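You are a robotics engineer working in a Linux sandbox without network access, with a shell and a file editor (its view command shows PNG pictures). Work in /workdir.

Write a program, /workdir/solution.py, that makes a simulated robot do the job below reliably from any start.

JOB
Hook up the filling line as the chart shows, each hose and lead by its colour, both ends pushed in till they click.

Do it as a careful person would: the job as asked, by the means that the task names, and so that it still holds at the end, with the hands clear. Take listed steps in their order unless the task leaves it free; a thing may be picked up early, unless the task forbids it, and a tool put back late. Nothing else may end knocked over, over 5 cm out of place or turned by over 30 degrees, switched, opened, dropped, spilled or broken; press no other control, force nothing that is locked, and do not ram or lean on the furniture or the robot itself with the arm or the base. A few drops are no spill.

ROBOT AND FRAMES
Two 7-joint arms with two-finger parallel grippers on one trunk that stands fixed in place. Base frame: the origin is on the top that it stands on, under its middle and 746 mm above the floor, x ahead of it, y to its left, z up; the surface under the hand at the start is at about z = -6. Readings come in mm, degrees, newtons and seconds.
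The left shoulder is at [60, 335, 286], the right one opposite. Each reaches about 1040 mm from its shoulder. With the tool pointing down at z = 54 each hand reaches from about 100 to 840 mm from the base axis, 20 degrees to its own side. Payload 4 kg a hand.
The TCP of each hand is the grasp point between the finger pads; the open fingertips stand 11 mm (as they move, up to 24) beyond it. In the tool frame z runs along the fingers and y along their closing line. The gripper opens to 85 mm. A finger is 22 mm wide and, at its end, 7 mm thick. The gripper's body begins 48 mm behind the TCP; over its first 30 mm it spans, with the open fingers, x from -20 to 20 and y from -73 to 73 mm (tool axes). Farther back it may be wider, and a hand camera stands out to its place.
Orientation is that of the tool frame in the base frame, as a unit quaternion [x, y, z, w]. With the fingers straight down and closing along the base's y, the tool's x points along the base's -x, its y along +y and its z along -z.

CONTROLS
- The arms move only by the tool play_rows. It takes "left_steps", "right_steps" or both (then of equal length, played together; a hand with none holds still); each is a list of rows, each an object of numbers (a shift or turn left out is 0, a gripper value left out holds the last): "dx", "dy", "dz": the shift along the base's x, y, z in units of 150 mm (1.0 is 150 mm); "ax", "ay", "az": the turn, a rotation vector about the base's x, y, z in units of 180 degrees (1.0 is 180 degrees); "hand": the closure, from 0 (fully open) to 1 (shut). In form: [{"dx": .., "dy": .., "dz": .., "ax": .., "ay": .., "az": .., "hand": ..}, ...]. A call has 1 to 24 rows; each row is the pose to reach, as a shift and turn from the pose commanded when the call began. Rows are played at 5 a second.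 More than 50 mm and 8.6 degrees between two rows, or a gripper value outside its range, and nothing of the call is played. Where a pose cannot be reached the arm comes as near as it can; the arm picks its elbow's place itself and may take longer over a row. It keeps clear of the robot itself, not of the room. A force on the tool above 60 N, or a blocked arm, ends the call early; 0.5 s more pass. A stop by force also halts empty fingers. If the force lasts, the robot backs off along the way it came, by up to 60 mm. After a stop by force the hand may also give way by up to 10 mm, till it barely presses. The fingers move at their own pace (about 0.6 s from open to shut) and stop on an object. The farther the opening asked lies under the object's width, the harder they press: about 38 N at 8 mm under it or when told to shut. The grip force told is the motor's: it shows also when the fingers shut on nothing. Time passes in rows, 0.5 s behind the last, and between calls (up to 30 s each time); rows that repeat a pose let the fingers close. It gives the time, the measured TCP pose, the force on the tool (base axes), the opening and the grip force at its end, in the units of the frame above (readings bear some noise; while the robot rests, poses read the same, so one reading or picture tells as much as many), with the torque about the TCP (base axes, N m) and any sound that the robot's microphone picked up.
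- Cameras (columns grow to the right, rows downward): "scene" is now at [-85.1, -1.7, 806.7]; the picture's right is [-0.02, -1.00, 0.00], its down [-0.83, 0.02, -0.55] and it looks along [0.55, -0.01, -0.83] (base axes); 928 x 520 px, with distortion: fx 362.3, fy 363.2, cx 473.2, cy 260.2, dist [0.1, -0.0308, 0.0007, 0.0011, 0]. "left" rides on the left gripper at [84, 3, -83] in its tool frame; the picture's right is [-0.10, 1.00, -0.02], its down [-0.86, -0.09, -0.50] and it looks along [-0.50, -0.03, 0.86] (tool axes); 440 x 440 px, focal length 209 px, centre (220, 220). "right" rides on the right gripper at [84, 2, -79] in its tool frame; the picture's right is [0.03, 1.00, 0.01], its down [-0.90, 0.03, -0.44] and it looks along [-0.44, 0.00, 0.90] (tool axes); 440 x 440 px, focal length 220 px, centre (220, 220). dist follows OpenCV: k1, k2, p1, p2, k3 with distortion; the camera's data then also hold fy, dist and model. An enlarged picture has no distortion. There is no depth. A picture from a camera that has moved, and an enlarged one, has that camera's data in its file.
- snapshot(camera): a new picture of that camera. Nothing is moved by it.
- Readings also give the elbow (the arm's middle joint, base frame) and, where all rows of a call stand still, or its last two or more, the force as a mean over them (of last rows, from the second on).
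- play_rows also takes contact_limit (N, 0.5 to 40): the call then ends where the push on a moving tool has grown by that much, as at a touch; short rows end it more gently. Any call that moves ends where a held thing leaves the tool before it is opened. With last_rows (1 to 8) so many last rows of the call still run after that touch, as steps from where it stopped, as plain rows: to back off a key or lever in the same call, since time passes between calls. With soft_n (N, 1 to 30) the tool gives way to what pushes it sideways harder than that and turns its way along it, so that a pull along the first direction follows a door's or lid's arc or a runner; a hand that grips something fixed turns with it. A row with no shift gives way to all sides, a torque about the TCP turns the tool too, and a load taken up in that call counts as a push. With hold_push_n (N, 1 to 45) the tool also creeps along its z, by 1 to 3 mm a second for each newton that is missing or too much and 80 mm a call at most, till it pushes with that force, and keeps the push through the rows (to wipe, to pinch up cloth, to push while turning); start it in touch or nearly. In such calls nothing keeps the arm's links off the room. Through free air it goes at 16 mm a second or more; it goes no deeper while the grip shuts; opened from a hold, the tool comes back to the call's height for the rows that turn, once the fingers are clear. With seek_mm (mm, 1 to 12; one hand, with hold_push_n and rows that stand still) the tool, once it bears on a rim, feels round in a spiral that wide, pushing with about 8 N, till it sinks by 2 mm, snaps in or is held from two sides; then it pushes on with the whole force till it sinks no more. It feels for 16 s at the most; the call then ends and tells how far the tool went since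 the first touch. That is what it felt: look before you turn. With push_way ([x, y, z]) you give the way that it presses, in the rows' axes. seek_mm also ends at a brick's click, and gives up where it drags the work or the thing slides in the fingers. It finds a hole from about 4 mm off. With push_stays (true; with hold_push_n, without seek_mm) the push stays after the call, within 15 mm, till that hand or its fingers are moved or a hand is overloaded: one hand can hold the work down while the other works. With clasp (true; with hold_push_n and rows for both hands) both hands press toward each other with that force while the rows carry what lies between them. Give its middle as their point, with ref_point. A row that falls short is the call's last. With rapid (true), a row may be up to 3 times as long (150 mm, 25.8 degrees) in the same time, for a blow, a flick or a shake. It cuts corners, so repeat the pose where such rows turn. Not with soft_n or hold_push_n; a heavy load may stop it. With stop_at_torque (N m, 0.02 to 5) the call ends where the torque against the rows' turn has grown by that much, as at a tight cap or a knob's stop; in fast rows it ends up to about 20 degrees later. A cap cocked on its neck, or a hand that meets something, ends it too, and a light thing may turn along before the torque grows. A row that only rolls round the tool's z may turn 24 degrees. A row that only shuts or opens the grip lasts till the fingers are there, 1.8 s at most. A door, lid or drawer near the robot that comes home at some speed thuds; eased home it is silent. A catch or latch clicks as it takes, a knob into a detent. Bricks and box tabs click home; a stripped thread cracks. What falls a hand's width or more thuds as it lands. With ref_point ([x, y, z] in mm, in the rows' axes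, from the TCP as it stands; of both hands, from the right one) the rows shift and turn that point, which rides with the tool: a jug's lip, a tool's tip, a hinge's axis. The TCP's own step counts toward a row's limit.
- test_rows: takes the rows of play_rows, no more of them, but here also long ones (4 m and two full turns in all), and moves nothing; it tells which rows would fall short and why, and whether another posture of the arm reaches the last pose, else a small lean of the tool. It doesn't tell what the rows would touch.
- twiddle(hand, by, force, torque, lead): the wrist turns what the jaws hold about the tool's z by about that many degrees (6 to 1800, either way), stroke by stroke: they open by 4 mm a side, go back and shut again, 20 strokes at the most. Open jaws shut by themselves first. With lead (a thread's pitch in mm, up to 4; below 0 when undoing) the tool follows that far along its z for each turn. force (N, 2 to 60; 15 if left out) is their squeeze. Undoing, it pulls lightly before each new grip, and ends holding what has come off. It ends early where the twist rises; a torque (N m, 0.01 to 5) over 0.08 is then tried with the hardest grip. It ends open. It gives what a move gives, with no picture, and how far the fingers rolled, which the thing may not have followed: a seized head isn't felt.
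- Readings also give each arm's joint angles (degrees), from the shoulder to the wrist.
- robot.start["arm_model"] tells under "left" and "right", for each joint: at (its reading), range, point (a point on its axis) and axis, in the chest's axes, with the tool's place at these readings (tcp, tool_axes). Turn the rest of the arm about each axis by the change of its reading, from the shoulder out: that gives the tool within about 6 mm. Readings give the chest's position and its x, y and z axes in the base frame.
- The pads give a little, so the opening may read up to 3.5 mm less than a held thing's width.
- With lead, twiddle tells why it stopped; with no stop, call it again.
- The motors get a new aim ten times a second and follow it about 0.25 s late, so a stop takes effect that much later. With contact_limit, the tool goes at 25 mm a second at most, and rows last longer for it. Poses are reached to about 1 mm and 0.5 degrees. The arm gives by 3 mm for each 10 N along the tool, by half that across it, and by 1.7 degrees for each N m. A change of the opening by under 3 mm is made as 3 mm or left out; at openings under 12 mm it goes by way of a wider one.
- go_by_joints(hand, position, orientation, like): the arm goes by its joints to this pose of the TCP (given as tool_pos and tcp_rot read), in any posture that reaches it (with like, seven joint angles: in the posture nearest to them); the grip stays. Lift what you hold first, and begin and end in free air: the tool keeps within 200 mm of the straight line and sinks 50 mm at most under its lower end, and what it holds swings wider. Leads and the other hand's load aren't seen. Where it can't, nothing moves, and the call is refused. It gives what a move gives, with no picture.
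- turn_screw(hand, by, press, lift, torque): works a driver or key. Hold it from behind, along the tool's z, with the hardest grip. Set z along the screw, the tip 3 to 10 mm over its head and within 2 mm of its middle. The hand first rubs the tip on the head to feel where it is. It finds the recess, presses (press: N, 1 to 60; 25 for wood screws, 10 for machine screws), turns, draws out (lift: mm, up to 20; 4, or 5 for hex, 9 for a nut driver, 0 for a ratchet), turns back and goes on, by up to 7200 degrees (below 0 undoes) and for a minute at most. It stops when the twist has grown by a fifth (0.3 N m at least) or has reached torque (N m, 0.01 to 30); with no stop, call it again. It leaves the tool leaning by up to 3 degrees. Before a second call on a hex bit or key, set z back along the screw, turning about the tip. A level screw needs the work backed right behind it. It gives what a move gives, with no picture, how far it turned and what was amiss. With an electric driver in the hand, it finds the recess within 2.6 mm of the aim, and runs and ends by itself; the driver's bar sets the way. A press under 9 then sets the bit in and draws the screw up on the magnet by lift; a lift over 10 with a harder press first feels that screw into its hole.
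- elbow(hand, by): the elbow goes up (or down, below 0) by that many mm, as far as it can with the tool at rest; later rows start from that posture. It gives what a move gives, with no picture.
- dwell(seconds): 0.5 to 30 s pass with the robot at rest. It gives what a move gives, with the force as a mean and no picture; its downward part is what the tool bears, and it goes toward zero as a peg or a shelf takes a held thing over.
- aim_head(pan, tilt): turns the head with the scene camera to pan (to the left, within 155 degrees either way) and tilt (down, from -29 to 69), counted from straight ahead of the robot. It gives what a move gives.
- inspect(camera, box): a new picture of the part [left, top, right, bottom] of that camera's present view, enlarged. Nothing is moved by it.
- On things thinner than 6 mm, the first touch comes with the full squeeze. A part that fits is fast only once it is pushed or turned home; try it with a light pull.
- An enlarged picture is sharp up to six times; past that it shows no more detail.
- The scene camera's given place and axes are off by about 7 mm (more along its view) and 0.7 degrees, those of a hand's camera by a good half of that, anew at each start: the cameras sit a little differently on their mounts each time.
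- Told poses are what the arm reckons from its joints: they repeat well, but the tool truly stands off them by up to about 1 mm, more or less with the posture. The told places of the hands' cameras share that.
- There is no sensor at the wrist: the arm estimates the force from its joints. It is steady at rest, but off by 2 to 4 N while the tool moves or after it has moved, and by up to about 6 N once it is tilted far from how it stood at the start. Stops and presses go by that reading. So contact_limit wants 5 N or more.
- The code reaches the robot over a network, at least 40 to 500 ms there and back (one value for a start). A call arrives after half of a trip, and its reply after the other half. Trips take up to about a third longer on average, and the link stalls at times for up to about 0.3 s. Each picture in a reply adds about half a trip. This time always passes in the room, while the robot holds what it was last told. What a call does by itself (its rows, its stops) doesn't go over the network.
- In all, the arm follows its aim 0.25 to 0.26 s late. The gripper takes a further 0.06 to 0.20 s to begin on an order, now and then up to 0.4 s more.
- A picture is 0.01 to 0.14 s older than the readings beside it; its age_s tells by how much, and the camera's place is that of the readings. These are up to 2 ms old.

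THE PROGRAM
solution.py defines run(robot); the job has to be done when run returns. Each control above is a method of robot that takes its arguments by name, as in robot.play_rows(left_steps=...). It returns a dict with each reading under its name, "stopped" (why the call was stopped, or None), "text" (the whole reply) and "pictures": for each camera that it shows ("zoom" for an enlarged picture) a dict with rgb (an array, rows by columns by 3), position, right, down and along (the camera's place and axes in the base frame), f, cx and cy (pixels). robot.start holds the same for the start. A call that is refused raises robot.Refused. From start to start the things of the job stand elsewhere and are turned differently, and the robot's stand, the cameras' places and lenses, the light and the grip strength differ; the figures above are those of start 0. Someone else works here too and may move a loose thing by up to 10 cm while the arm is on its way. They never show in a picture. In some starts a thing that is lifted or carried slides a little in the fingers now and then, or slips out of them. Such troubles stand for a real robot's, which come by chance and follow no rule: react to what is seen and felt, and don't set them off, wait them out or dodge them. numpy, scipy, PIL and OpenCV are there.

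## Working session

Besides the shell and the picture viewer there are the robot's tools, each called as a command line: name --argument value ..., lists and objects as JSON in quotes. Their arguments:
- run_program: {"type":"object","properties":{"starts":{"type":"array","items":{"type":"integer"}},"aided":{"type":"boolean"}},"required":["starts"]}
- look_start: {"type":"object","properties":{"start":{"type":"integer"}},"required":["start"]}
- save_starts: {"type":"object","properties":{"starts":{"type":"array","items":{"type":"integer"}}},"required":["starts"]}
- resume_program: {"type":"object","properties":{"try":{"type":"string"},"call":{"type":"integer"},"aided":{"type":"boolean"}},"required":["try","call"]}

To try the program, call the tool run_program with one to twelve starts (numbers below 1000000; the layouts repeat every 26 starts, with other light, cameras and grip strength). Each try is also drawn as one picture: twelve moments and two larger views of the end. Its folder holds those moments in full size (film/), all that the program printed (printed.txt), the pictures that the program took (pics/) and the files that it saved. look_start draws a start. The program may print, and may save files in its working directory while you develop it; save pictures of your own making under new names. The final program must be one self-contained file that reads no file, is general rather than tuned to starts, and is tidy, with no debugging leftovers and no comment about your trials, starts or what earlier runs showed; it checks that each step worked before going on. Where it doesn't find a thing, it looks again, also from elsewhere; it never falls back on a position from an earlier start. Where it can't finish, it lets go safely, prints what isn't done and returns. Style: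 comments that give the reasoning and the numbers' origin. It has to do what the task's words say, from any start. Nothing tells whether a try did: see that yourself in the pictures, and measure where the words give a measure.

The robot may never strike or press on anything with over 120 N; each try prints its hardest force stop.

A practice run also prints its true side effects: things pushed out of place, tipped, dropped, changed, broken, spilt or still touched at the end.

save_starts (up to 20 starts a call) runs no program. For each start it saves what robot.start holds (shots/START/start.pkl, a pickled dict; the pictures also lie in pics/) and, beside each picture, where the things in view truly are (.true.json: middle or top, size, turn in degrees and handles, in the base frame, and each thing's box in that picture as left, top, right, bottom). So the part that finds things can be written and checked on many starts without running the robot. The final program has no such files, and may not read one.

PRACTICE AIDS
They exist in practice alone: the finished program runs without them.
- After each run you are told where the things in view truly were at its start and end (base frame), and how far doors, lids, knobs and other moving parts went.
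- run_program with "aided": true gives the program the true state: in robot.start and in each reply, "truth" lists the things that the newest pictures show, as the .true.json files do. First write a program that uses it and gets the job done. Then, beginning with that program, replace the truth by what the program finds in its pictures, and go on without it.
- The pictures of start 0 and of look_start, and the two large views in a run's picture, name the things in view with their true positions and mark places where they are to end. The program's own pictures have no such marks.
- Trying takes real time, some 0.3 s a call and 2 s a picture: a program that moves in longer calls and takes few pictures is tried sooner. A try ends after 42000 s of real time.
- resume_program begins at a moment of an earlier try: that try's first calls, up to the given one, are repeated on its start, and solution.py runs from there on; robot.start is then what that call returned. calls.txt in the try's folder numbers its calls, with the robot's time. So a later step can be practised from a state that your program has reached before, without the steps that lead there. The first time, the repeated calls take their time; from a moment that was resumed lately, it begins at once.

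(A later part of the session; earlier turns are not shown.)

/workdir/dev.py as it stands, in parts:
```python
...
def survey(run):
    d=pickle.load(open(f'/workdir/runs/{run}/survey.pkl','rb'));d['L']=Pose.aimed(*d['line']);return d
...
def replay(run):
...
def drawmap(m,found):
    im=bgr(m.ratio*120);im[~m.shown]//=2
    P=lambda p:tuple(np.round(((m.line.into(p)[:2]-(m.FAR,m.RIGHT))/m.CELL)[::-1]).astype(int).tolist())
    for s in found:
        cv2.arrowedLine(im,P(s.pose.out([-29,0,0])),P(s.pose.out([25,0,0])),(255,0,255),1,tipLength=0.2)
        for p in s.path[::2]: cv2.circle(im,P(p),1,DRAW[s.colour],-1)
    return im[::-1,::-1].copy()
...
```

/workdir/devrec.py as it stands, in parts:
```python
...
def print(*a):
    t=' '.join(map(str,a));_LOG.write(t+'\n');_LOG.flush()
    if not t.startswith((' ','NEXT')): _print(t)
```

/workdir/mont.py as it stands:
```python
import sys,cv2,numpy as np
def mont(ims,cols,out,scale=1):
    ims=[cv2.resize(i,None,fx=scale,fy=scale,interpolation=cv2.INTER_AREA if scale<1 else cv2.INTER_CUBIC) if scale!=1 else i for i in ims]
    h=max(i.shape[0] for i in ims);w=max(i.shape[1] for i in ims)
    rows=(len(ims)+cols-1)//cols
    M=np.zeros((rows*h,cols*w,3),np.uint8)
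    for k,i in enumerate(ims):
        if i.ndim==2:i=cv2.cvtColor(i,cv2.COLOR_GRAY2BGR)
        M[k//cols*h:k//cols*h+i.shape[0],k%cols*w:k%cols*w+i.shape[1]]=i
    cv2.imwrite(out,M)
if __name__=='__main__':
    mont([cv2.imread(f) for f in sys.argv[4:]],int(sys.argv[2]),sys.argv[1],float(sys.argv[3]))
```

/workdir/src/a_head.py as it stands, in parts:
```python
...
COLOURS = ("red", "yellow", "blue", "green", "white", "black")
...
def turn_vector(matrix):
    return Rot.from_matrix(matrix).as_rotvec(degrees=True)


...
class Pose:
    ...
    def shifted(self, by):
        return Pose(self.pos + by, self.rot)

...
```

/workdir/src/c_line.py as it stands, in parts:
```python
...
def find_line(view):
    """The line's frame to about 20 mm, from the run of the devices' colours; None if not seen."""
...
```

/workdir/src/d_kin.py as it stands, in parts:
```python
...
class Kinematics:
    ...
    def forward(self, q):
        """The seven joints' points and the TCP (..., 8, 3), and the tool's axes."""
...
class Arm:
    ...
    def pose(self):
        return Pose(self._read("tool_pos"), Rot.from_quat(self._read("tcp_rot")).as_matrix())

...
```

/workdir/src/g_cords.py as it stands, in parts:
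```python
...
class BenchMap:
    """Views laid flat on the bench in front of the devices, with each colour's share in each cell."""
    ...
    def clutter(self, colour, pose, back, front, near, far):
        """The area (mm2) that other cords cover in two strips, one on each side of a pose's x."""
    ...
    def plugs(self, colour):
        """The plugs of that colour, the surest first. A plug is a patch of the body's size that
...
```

View /workdir/runs/017_start24/film.png

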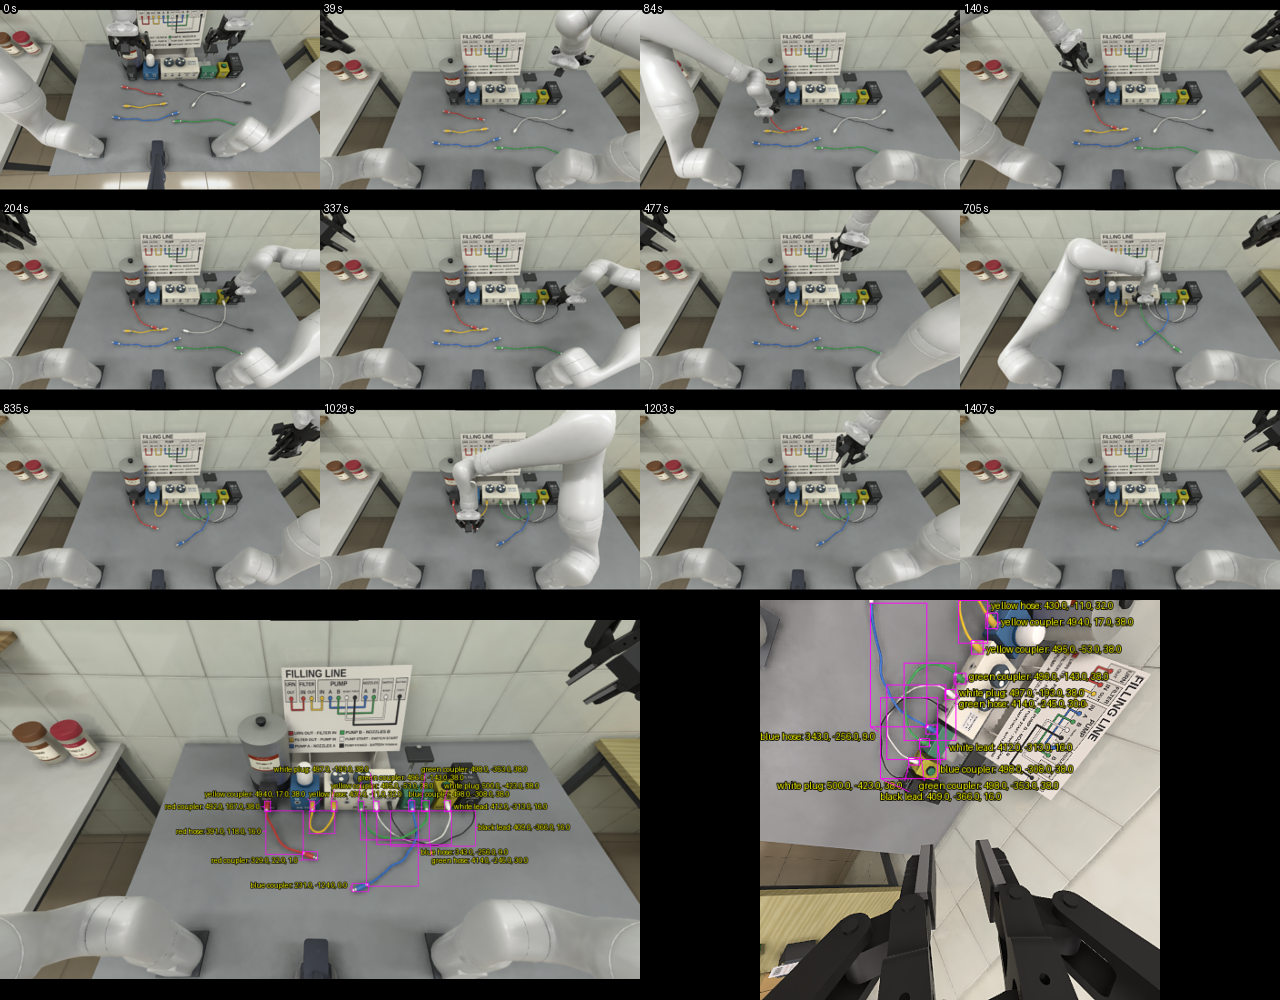

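```bash
cd /workdir && cat > tp.py <<'E'
from dev import *
run=sys.argv[1];L=survey(run)['L'];ps=pickle.load(open(f'runs/{run}/pushes.pkl','rb'))
for i in map(int,sys.argv[2:]):
    n,home,axis,log=ps[i];print(i,n)
    for a,ar,p,pr,f,t,q in log:
        print('  aim',(a-home)@L.rot,'pos',(p-home)@L.rot,'rot',turn_vector(pr@log[0][3].T)@L.rot,'F',(log[0][4]-f)@L.rot,'T',(log[0][5]-t)@L.rot)
E
python3 tp.py 017_start24 6 7 1 2 0
```

```text
6 right
  aim [-15.18   0.39  -0.51] pos [-15.1    0.51  -0.85] rot [0. 0. 0.] F [0. 0. 0.] T [0. 0. 0.]
  aim [-12.18   0.39  -0.51] pos [-13.49   0.69  -1.45] rot [-0.62 -0.22  0.52] F [ 4.28 -1.85 -1.  ] T [0.45 0.1  0.03]
  aim [-9.18  0.41 -0.39] pos [-13.29   0.89  -1.25] rot [-0.25  0.24  0.21] F [ 7.99 -1.19 -2.  ] T [0.26 0.1  0.01]
  aim [-6.18  0.43  0.1 ] pos [-13.39   0.79  -1.45] rot [ 0.09 -0.    0.35] F [12.19 -0.64 -3.5 ] T [0.26 0.08 0.06]
  aim [-3.18  0.5   0.91] pos [-13.3    0.69  -1.35] rot [-0.04  0.35  0.46] F [17.    0.01 -4.5 ] T [ 0.34 -0.    0.  ]
  aim [-0.18  0.5   2.11] pos [-13.39   0.89  -1.55] rot [-0.38  0.    0.43] F [19.21  0.99 -0.2 ] T [ 0.07 -0.29  0.18]
  aim [2.82 0.5  2.56] pos [-12.99   0.89  -1.95] rot [-0.6   0.36  0.29] F [23.02  1.54 -2.1 ] T [ 0.09 -0.39  0.21]
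  aim [5.82 0.43 3.1 ] pos [-12.89   0.79  -2.05] rot [-0.24  0.35  0.09] F [28.42  1.98 -1.9 ] T [ 0.1  -0.34  0.17]
  aim [8.82 0.34 3.64] pos [-13.     0.59  -2.15] rot [-0.15  0.24  0.45] F [30.11  1.06 -1.8 ] T [ 0.04 -0.36  0.1 ]
  aim [11.82  0.33  4.1 ] pos [-12.9    0.49  -2.05] rot [-0.05  0.35  0.57] F [31.1  -0.55 -2.1 ] T [ 0.03 -0.3   0.03]
  aim [14.82  0.34  4.58] pos [-12.9    0.49  -2.05] rot [-0.39  0.47  0.54] F [30.97 -2.55 -1.1 ] T [ 0.24 -0.47 -0.01]
  aim [17.82  0.47  5.08] pos [-12.9    0.69  -2.25] rot [-0.48  0.24  0.3 ] F [32.86 -3.87 -1.9 ] T [ 0.17 -0.35  0.1 ]
  aim [20.82  1.06  5.83] pos [-12.9    0.49  -2.15] rot [-0.04  0.47  0.46] F [32.25 -4.76 -0.5 ] T [ 0.03 -0.33  0.05]
7 right
  aim [-14.19   0.21   1.04] pos [-14.68  -0.2   -0.26] rot [0. 0. 0.] F [0. 0. 0.] T [0. 0. 0.]
  aim [-11.19   0.21   1.04] pos [-11.98   0.17  -0.36] rot [-0.69  0.   -0.05] F [ 2.29 -1.13 -1.1 ] T [0.18 0.19 0.02]
  aim [-8.19  0.21  1.04] pos [-10.78   0.06  -0.86] rot [-0.58 -0.34  0.07] F [ 4.7  -0.15 -1.4 ] T [0.14 0.08 0.11]
  aim [-5.19  0.21  1.2 ] pos [-10.38   0.05  -0.46] rot [-0.69  0.    0.06] F [ 9.99 -0.91 -2.7 ] T [0.31 0.14 0.12]
  aim [-2.19  0.26  1.8 ] pos [-6.88 -0.29 -0.06] rot [-0.49 -0.46  0.31] F [ 7.69 -1.39 -0.1 ] T [0.42 0.17 0.18]
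  aim [0.81 0.26 2.22] pos [-6.38 -0.09  0.24] rot [-0.69  0.12 -0.05] F [12.49 -0.64 -2.3 ] T [0.3  0.11 0.08]
  aim [3.81 0.27 2.73] pos [-5.38 -0.1   0.04] rot [-0.46  0.12  0.08] F [16.81  1.11 -3.4 ] T [0.14 0.16 0.21]
  aim [6.81 0.16 3.54] pos [-4.88 -0.11  0.24] rot [-0.59  0.47  0.19] F [19.61  0.78 -2.9 ] T [0.24 0.14 0.22]
  aim [9.81 0.1  4.18] pos [-1.18 -0.05  0.04] rot [-0.46 -0.11 -0.03] F [17.19 -1.39 -0.3 ] T [ 0.31 -0.05  0.19]
1 right
  aim [-16.5   0.    0. ] pos [-16.48  -0.05   0.06] rot [0. 0. 0.] F [0. 0. 0.] T [0. 0. 0.]
  aim [-13.5  -0.    0. ] pos [-13.68  -0.28   0.16] rot [0. 0. 0.] F [-0.41 -1.1  -1.4 ] T [ 0.24 -0.12  0.05]
  aim [-10.5  -0.    0. ] pos [-13.48  -0.28   0.36] rot [-0.01  0.34  0.11] F [ 5.59 -1.06 -3.  ] T [ 0.19 -0.16  0.07]
  aim [-7.5   0.08  0.47] pos [-13.38  -0.28   0.56] rot [-0.01  0.58  0.11] F [11.48 -1.93 -5.4 ] T [ 0.34 -0.18  0.  ]
  aim [-4.5   0.47  2.  ] pos [-6.28  0.04  1.26] rot [-0.23 -0.11 -0.02] F [ 3.2  -0.04 -0.1 ] T [ 0.37 -0.02  0.23]
  aim [-1.5   0.47  2.02] pos [-5.18  0.12  1.16] rot [-0.24  0.23  0.09] F [ 8.11  0.51 -1.5 ] T [0.28 0.07 0.31]
  aim [1.5  0.47 2.47] pos [-2.38 -0.51  1.36] rot [0.19 0.34 0.48] F [ 7.39 -0.68  0.9 ] T [ 0.5  -0.17  0.21]
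  aim [4.5  0.47 2.86] pos [-0.68 -0.23  1.36] rot [ 0.01 -0.   -0.11] F [10.2  -0.31 -0.8 ] T [ 0.46 -0.23  0.15]
2 left
  aim [-16.52  -0.05   0.41] pos [-17.07   0.09  -0.03] rot [0. 0. 0.] F [0. 0. 0.] T [0. 0. 0.]
  aim [-13.52  -0.05   0.41] pos [-13.77  -0.24   0.17] rot [-0.07  0.11 -0.47] F [-0.61 -1.19 -0.5 ] T [ 0.32 -0.13  0.04]
  aim [-10.52  -0.05   0.41] pos [-13.67  -0.24   0.17] rot [ 0.16 -0.23 -0.45] F [ 4.76 -3.25 -1.3 ] T [ 0.28 -0.05 -0.02]
  aim [-7.52  0.28  0.7 ] pos [-12.07  -0.16   0.97] rot [ 0.24  0.11 -0.09] F [ 1.98 -2.12  0.4 ] T [ 0.15 -0.14 -0.08]
  aim [-4.52  0.3   0.7 ] pos [-9.77 -0.09  0.87] rot [-0.1   0.11 -0.12] F [ 6.76 -3.48 -0.2 ] T [ 0.39 -0.16  0.11]
  aim [-1.52  0.64  1.06] pos [-6.57  0.08  0.87] rot [-0.1   0.11 -0.12] F [ 6.28 -2.17 -1.3 ] T [ 0.15 -0.22  0.04]
  aim [1.48 0.72 1.4 ] pos [-5.87  0.07  1.07] rot [ 0.26 -0.   -0.32] F [10.35 -4.22 -2.6 ] T [ 0.14 -0.19 -0.03]
  aim [4.48 1.55 2.36] pos [-5.47 -0.04  1.07] rot [ 0.39  0.23 -0.42] F [13.66 -3.65 -2.3 ] T [ 0.2  -0.29 -0.08]
  aim [7.48 2.11 3.16] pos [-4.57  0.25  0.97] rot [-0.07  0.23 -0.47] F [17.25 -4.59 -2.1 ] T [ 0.24 -0.2  -0.08]
  aim [10.48  3.03  4.03] pos [-0.86  0.31  0.97] rot [-0.3   0.12 -0.49] F [13.48 -1.75  0.3 ] T [ 0.42 -0.42  0.09]
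0 left
  aim [-14.28  -0.25   0.06] pos [-14.65   0.44   0.34] rot [0. 0. 0.] F [0. 0. 0.] T [0. 0. 0.]
  aim [-11.28  -0.25   0.06] pos [-11.46   0.1    0.34] rot [0. 0. 0.] F [ 1.18 -1.51  0.2 ] T [ 0.29  0.1  -0.17]
  aim [-8.28 -0.25  0.06] pos [-10.96  -0.     0.24] rot [0.12 0.24 0.01] F [ 5.89 -1.17 -1.4 ] T [ 0.17 -0.02 -0.1 ]
  aim [-5.28 -0.25  0.32] pos [-10.26  -0.01   0.64] rot [-0.22  0.24 -0.13] F [10.67 -2.42 -2.3 ] T [ 0.2  -0.   -0.04]
  aim [-2.28 -0.03  0.97] pos [-9.56 -0.12  0.74] rot [-0.09  0.12 -0.24] F [14.47 -2.56 -3.  ] T [ 0.27 -0.03 -0.04]
  aim [0.72 0.3  1.81] pos [-9.56 -0.32  0.74] rot [0.12 0.12 0.01] F [18.98 -2.01 -4.1 ] T [ 0.15 -0.09 -0.06]
  aim [3.72 0.64 2.96] pos [-6.06  0.04  1.14] rot [ 0.    0.24 -0.  ] F [17.99 -1.3  -1.7 ] T [0.38 0.02 0.04]
  aim [6.72 0.66 3.43] pos [-5.15  0.13  1.14] rot [-0.34  0.24 -0.03] F [19.7  -0.42 -0.1 ] T [ 0.28 -0.25 -0.01]
  aim [9.72 0.66 3.88] pos [-4.85  0.13  1.14] rot [-0.08  0.24 -0.35] F [25.7  -0.49 -2.4 ] T [ 0.02 -0.22 -0.06]
  aim [12.72  0.67  4.4 ] pos [-1.36 -0.11  1.14] rot [0.21 0.12 0.25] F [24.29 -1.47 -1.2 ] T [ 0.14 -0.45 -0.1 ]
```

```bash
cd /workdir && cat > tq.py <<'E'
from dev import *
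def jac(kin,q):
    p0,r0=kin.forward(q);J=[]
    for i in range(7):
        d=np.zeros(7);d[i]=0.01;p,r=kin.forward(q+d);J.append(np.r_[(p[7]-p0[7])/1000,np.radians(turn_vector(r@r0.T))]/np.radians(0.01))
    return np.array(J).T
if __name__=='__main__':
  for run in sys.argv[1:]:
    rig,out,view=replay(run);L=rig.line;ps=pickle.load(open(f'runs/{run}/pushes.pkl','rb'))
    for i,(n,home,axis,log) in enumerate(ps):
        k=np.argmax([(log[0][4]-l[4])@axis for l in log]);a,ar,p,pr,f,t,q=log[k];F=np.r_[log[0][4]-f,log[0][5]-t]
        print(i,n[0],'F %.0f lead %.0f'%(F[:3]@axis,(a-p)@axis),'tau',(jac(rig.arms[n].kin,q).T@F).round(1),'q',q.round(),'end',((log[-1][2]-home)@L.rot).round(1))
E
python3 tq.py 017_start24; python3 - <<'E'
import pickle
log=pickle.load(open('/workdir/runs/017_start24/log.pkl','rb'))
for i,(n,a,r) in enumerate(log):
    if r.get('stopped'): print(i,n,r['stopped'])
E
grep -n "" runs/017_start24/calls.txt | sed -n 295,312p | cut -c1-200
```

```text
0 l F 26 lead 15 tau [ -4.1  -5.1   3.3 -12.8   4.7  -2.2   0.1] q [ -4.  43. -41. 113.  57.  37. 106.] end [-1.4 -0.1  1.1]
1 r F 11 lead 6 tau [ 0.3  0.1 -0.7 -4.8  2.2 -1.9 -0.1] q [-56.  57. -69. 117.  75.  53. 128.] end [-0.7 -0.2  1.4]
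2 l F 17 lead 12 tau [-7.1 -1.3  6.3 -4.8  3.  -4.2  0.1] q [ 61.  59.  14.  59.  -4.  57. 128.] end [-0.9  0.3  1. ]
3 l F 9 lead 6 tau [-4.4 -0.4  3.3 -1.7  1.9 -1.9  0.1] q [ 60.  65.  10.  43.  -1.  67. 124.] end [-0.4  0.1  0.7]
4 r F 22 lead 9 tau [ 3.2 -1.8 -5.1 -7.4  4.2 -4.9  0.1] q [-67.  69. -80. 110.  80.  66. 139.] end [ 0.2 -0.   0.3]
5 l F 28 lead 17 tau [ -7.8  -4.5   8.3 -12.    4.1  -5.    0. ] q [ 34.  42.  -9.  97.  22.  36. 121.] end [-0.5 -0.1  1.2]
6 r F 33 lead 31 tau [-10.5   4.4  11.6 -13.4   2.8  -8.8   0.1] q [-136.  -40. -166.  103.   -8.   30.  154.] end [-12.9   0.5  -2.1]
7 r F 20 lead 12 tau [-4.8  2.1  5.  -8.4  1.2 -5.4  0.2] q [-138.  -40. -166.  101.   -9.   33.  156.] end [-1.2 -0.1  0. ]
8 l F 32 lead 32 tau [-18.4  -5.1  11.  -12.6   8.4  -2.9   0.1] q [ 42.  71. -46.  47.  51.  58. 100.] end [0.1 0.3 0.8]
9 l F 19 lead 16 tau [-7.8 -3.2  6.5 -7.1  4.9 -2.4  0.2] q [ 38.  58. -28.  68.  38.  58. 105.] end [-0.7  0.4  1.5]
10 l F 20 lead 19 tau [-11.8  -3.    5.9  -7.6   5.    3.    0.1] q [  50.   76.  -43.   30. -133.  -64.  -74.] end [-1.6  0.6  1.1]
304 play_rows stopped in row 1 (right hand): the arm was blocked; the commanded pose is now the measured one
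295:295 449.4 s play_rows
296:296 450.3 s play_rows
297:297 451.1 s play_rows
298:298 451.8 s play_rows
299:299 452.7 s play_rows
300:300 453.5 s play_rows
301:301 454.3 s play_rows
302:302 455.1 s play_rows
303:303 455.9 s play_rows
304:304 457.2 s play_rows
305:305 458.0 s play_rows
306:306 458.1 s inspect
307:307 459.8 s play_rows
308:308 459.9 s inspect
309:309 461.4 s play_rows
310:310 462.2 s play_rows
311:311 463.0 s play_rows
312:312 463.8 s play_rows
```

```bash
cd /workdir && cat > tc.py <<'E'
from tq import *
A=[];B=[];ids=[]
for run in sys.argv[1:]:
    rig,out,view=replay(run);L=rig.line;ps=pickle.load(open(f'runs/{run}/pushes.pkl','rb'))
    for i,(n,home,axis,log) in enumerate(ps):
        for a,ar,p,pr,f,t,q in log[1:]:
            J=jac(rig.arms[n].kin,q);F=np.r_[log[0][4]-f,log[0][5]-t];tau=J.T@F
            if abs(tau[4:]).max()>7.6: continue
            d=np.r_[(a-p)/1000,np.radians(turn_vector(ar@pr.T))]
            A.append((J,F,d));ids.append(i)
J=np.array([a[0] for a in A]);F=np.array([a[1] for a in A]);D=np.array([a[2] for a in A]);ids=np.array(ids)
W=np.array([1000]*3+[57.3*2]*3)
def model(p):
    c=np.array([p[0]]*4+[p[1]]*3)
    return np.einsum('nij,j,nkj,nk->ni',J,c,J,F)+np.c_[F[:,:3]*p[2],F[:,3:]*p[3]]
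r=least_squares(lambda p:((model(p)-D)*W).ravel(),[1e-3,1e-3,0,0],x_scale=1e-3);np.set_printoptions(precision=5);print(r.x,(r.fun.reshape(-1,6)).std(0),(D*W).std(0))
def model2(p):
    return np.einsum('nij,j,nkj,nk->ni',J,p,J,F)
r=least_squares(lambda p:((model2(p)-D)*W).ravel(),[1e-3]*7,x_scale=1e-3);print(r.x,(r.fun.reshape(-1,6)).std(0))
np.set_printoptions(precision=1)
for i in set(ids):
    k=np.where(ids==i)[0][-2];print(i,D[k]*W,model2(r.x)[k]*W,F[k])
E
python3 tc.py 017_start24
```

```text
[0.00103 0.00166 0.00014 0.00919] [0.81368 0.65898 0.77592 0.29322 0.40985 0.31147] [5.7802  1.30233 1.45255 0.5156  1.1547  0.73278]
[ 0.00105  0.0002   0.00109  0.00126  0.00375  0.00251 -0.01577] [0.76697 0.78808 0.83667 0.29863 0.31334 0.34917]
0 [14.6  0.7  2.7 -0.1 -3.4  1.2] [13.1 -0.   3.6 -0.5 -2.9  0.1] [25.7 -0.2 -2.4  0.  -0.2 -0.1]
1 [ 3.9  1.   1.1  0.3 -1.7 -0.3] [ 4.4  0.4  1.6  0.2 -1.2 -0. ] [ 7.4 -0.6  0.9  0.5 -0.2  0.2]
2 [12.   2.   2.2 -0.7 -2.3  0.8] [12.6  2.1  3.4 -0.4 -2.6  0.6] [17.3 -4.4 -2.1  0.2 -0.2 -0.1]
3 [ 5.8  0.9  0.8 -0.1 -1.   0. ] [ 6.7  2.1  1.2  0.  -1.3  0.3] [ 8.7 -1.4 -2.3 -0.1 -0.1 -0. ]
4 [ 9.3  0.   1.1 -0.2 -3.1 -0.1] [ 9.8 -1.   3.5 -0.3 -2.9  0.4] [19.2 -1.8 -1.2  0.3 -0.4 -0.1]
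5 [15.6  1.5  3.8 -1.  -3.3  0.8] [14.5  0.9  4.1 -0.8 -3.   0.5] [24.4 -1.1 -1.5  0.1 -0.2 -0.1]
6 [13.2 -0.2  3.7  0.6 -3.1 -0.7] [12.7  0.8  4.1  0.9 -3.  -0.6] [19.2  1.2 -0.2  0.1 -0.3  0.2]
7 [11.7  0.4  3.3  0.8 -3.4 -0.5] [12.   0.1  3.6  0.8 -2.9 -0.7] [19.6  1.  -2.9  0.2  0.1  0.2]
8 [23.   5.   4.3 -0.8 -3.9  2.4] [22.6  5.9  3.7 -0.3 -3.8  2.1] [23.  -4.2 -0.5  0.3 -0.6  0.2]
9 [15.1  2.6  3.2 -0.9 -2.9  1.1] [14.6  2.9  2.9 -0.3 -2.9  0.9] [18.8 -2.1 -1.1 -0.2 -0.3 -0.2]
10 [19.4  4.5  4.  -0.7 -3.1  1.8] [19.8  5.3  3.7 -0.4 -3.2  2.1] [20.1 -4.1 -1.1 -0.1 -0.2 -0.1]
```

```bash
cd /workdir && ls runs | tr '\n' ' ' && cat > t11.py <<'E'
from dev import *
ims=[]
for r in sorted(glob.glob('runs/01[34]_start[04]')):
    r=os.path.basename(r);rig,out,view=replay(r);L=rig.line
    L0=find_line(view(0));mid=np.array([0,-350,40.]);e=rig.head.pose.pos
    a=L0.out(mid);b=L.out(mid);a=e+(a-e)*(b[2]-e[2])/(a[2]-e[2]);sh=b-a
    vs=[view(2),view(3)]
    for v in vs: v.pose=v.pose.shifted(sh)
    m=BenchMap(rig,vs,4);f=[s for c in COLOURS for s in m.plugs(c)];im=drawmap(m,f)
    m.clutter('red',f[0].pose,0,1,0,1);im2=im.copy();im2[m._foreign['red'][::-1,::-1]>0]=(0,0,255);ims+=[im[:330],im2[:330]]
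cv2.imwrite('v/a.png',np.vstack(ims))
E
rm -f v/a.png; python3 t11.py
```

```text
002_start1 004_start24 005_start24 006_start24 007_start24 008_start24 009_start24 010_start24 011_start24 012_start24 013_start10 013_start24 014_start0 014_start1 014_start11 014_start12 014_start13 014_start14 014_start17 014_start21 014_start22 014_start25 014_start4 014_start5 015_start5 016_start22 016_start5 017_start24 
```

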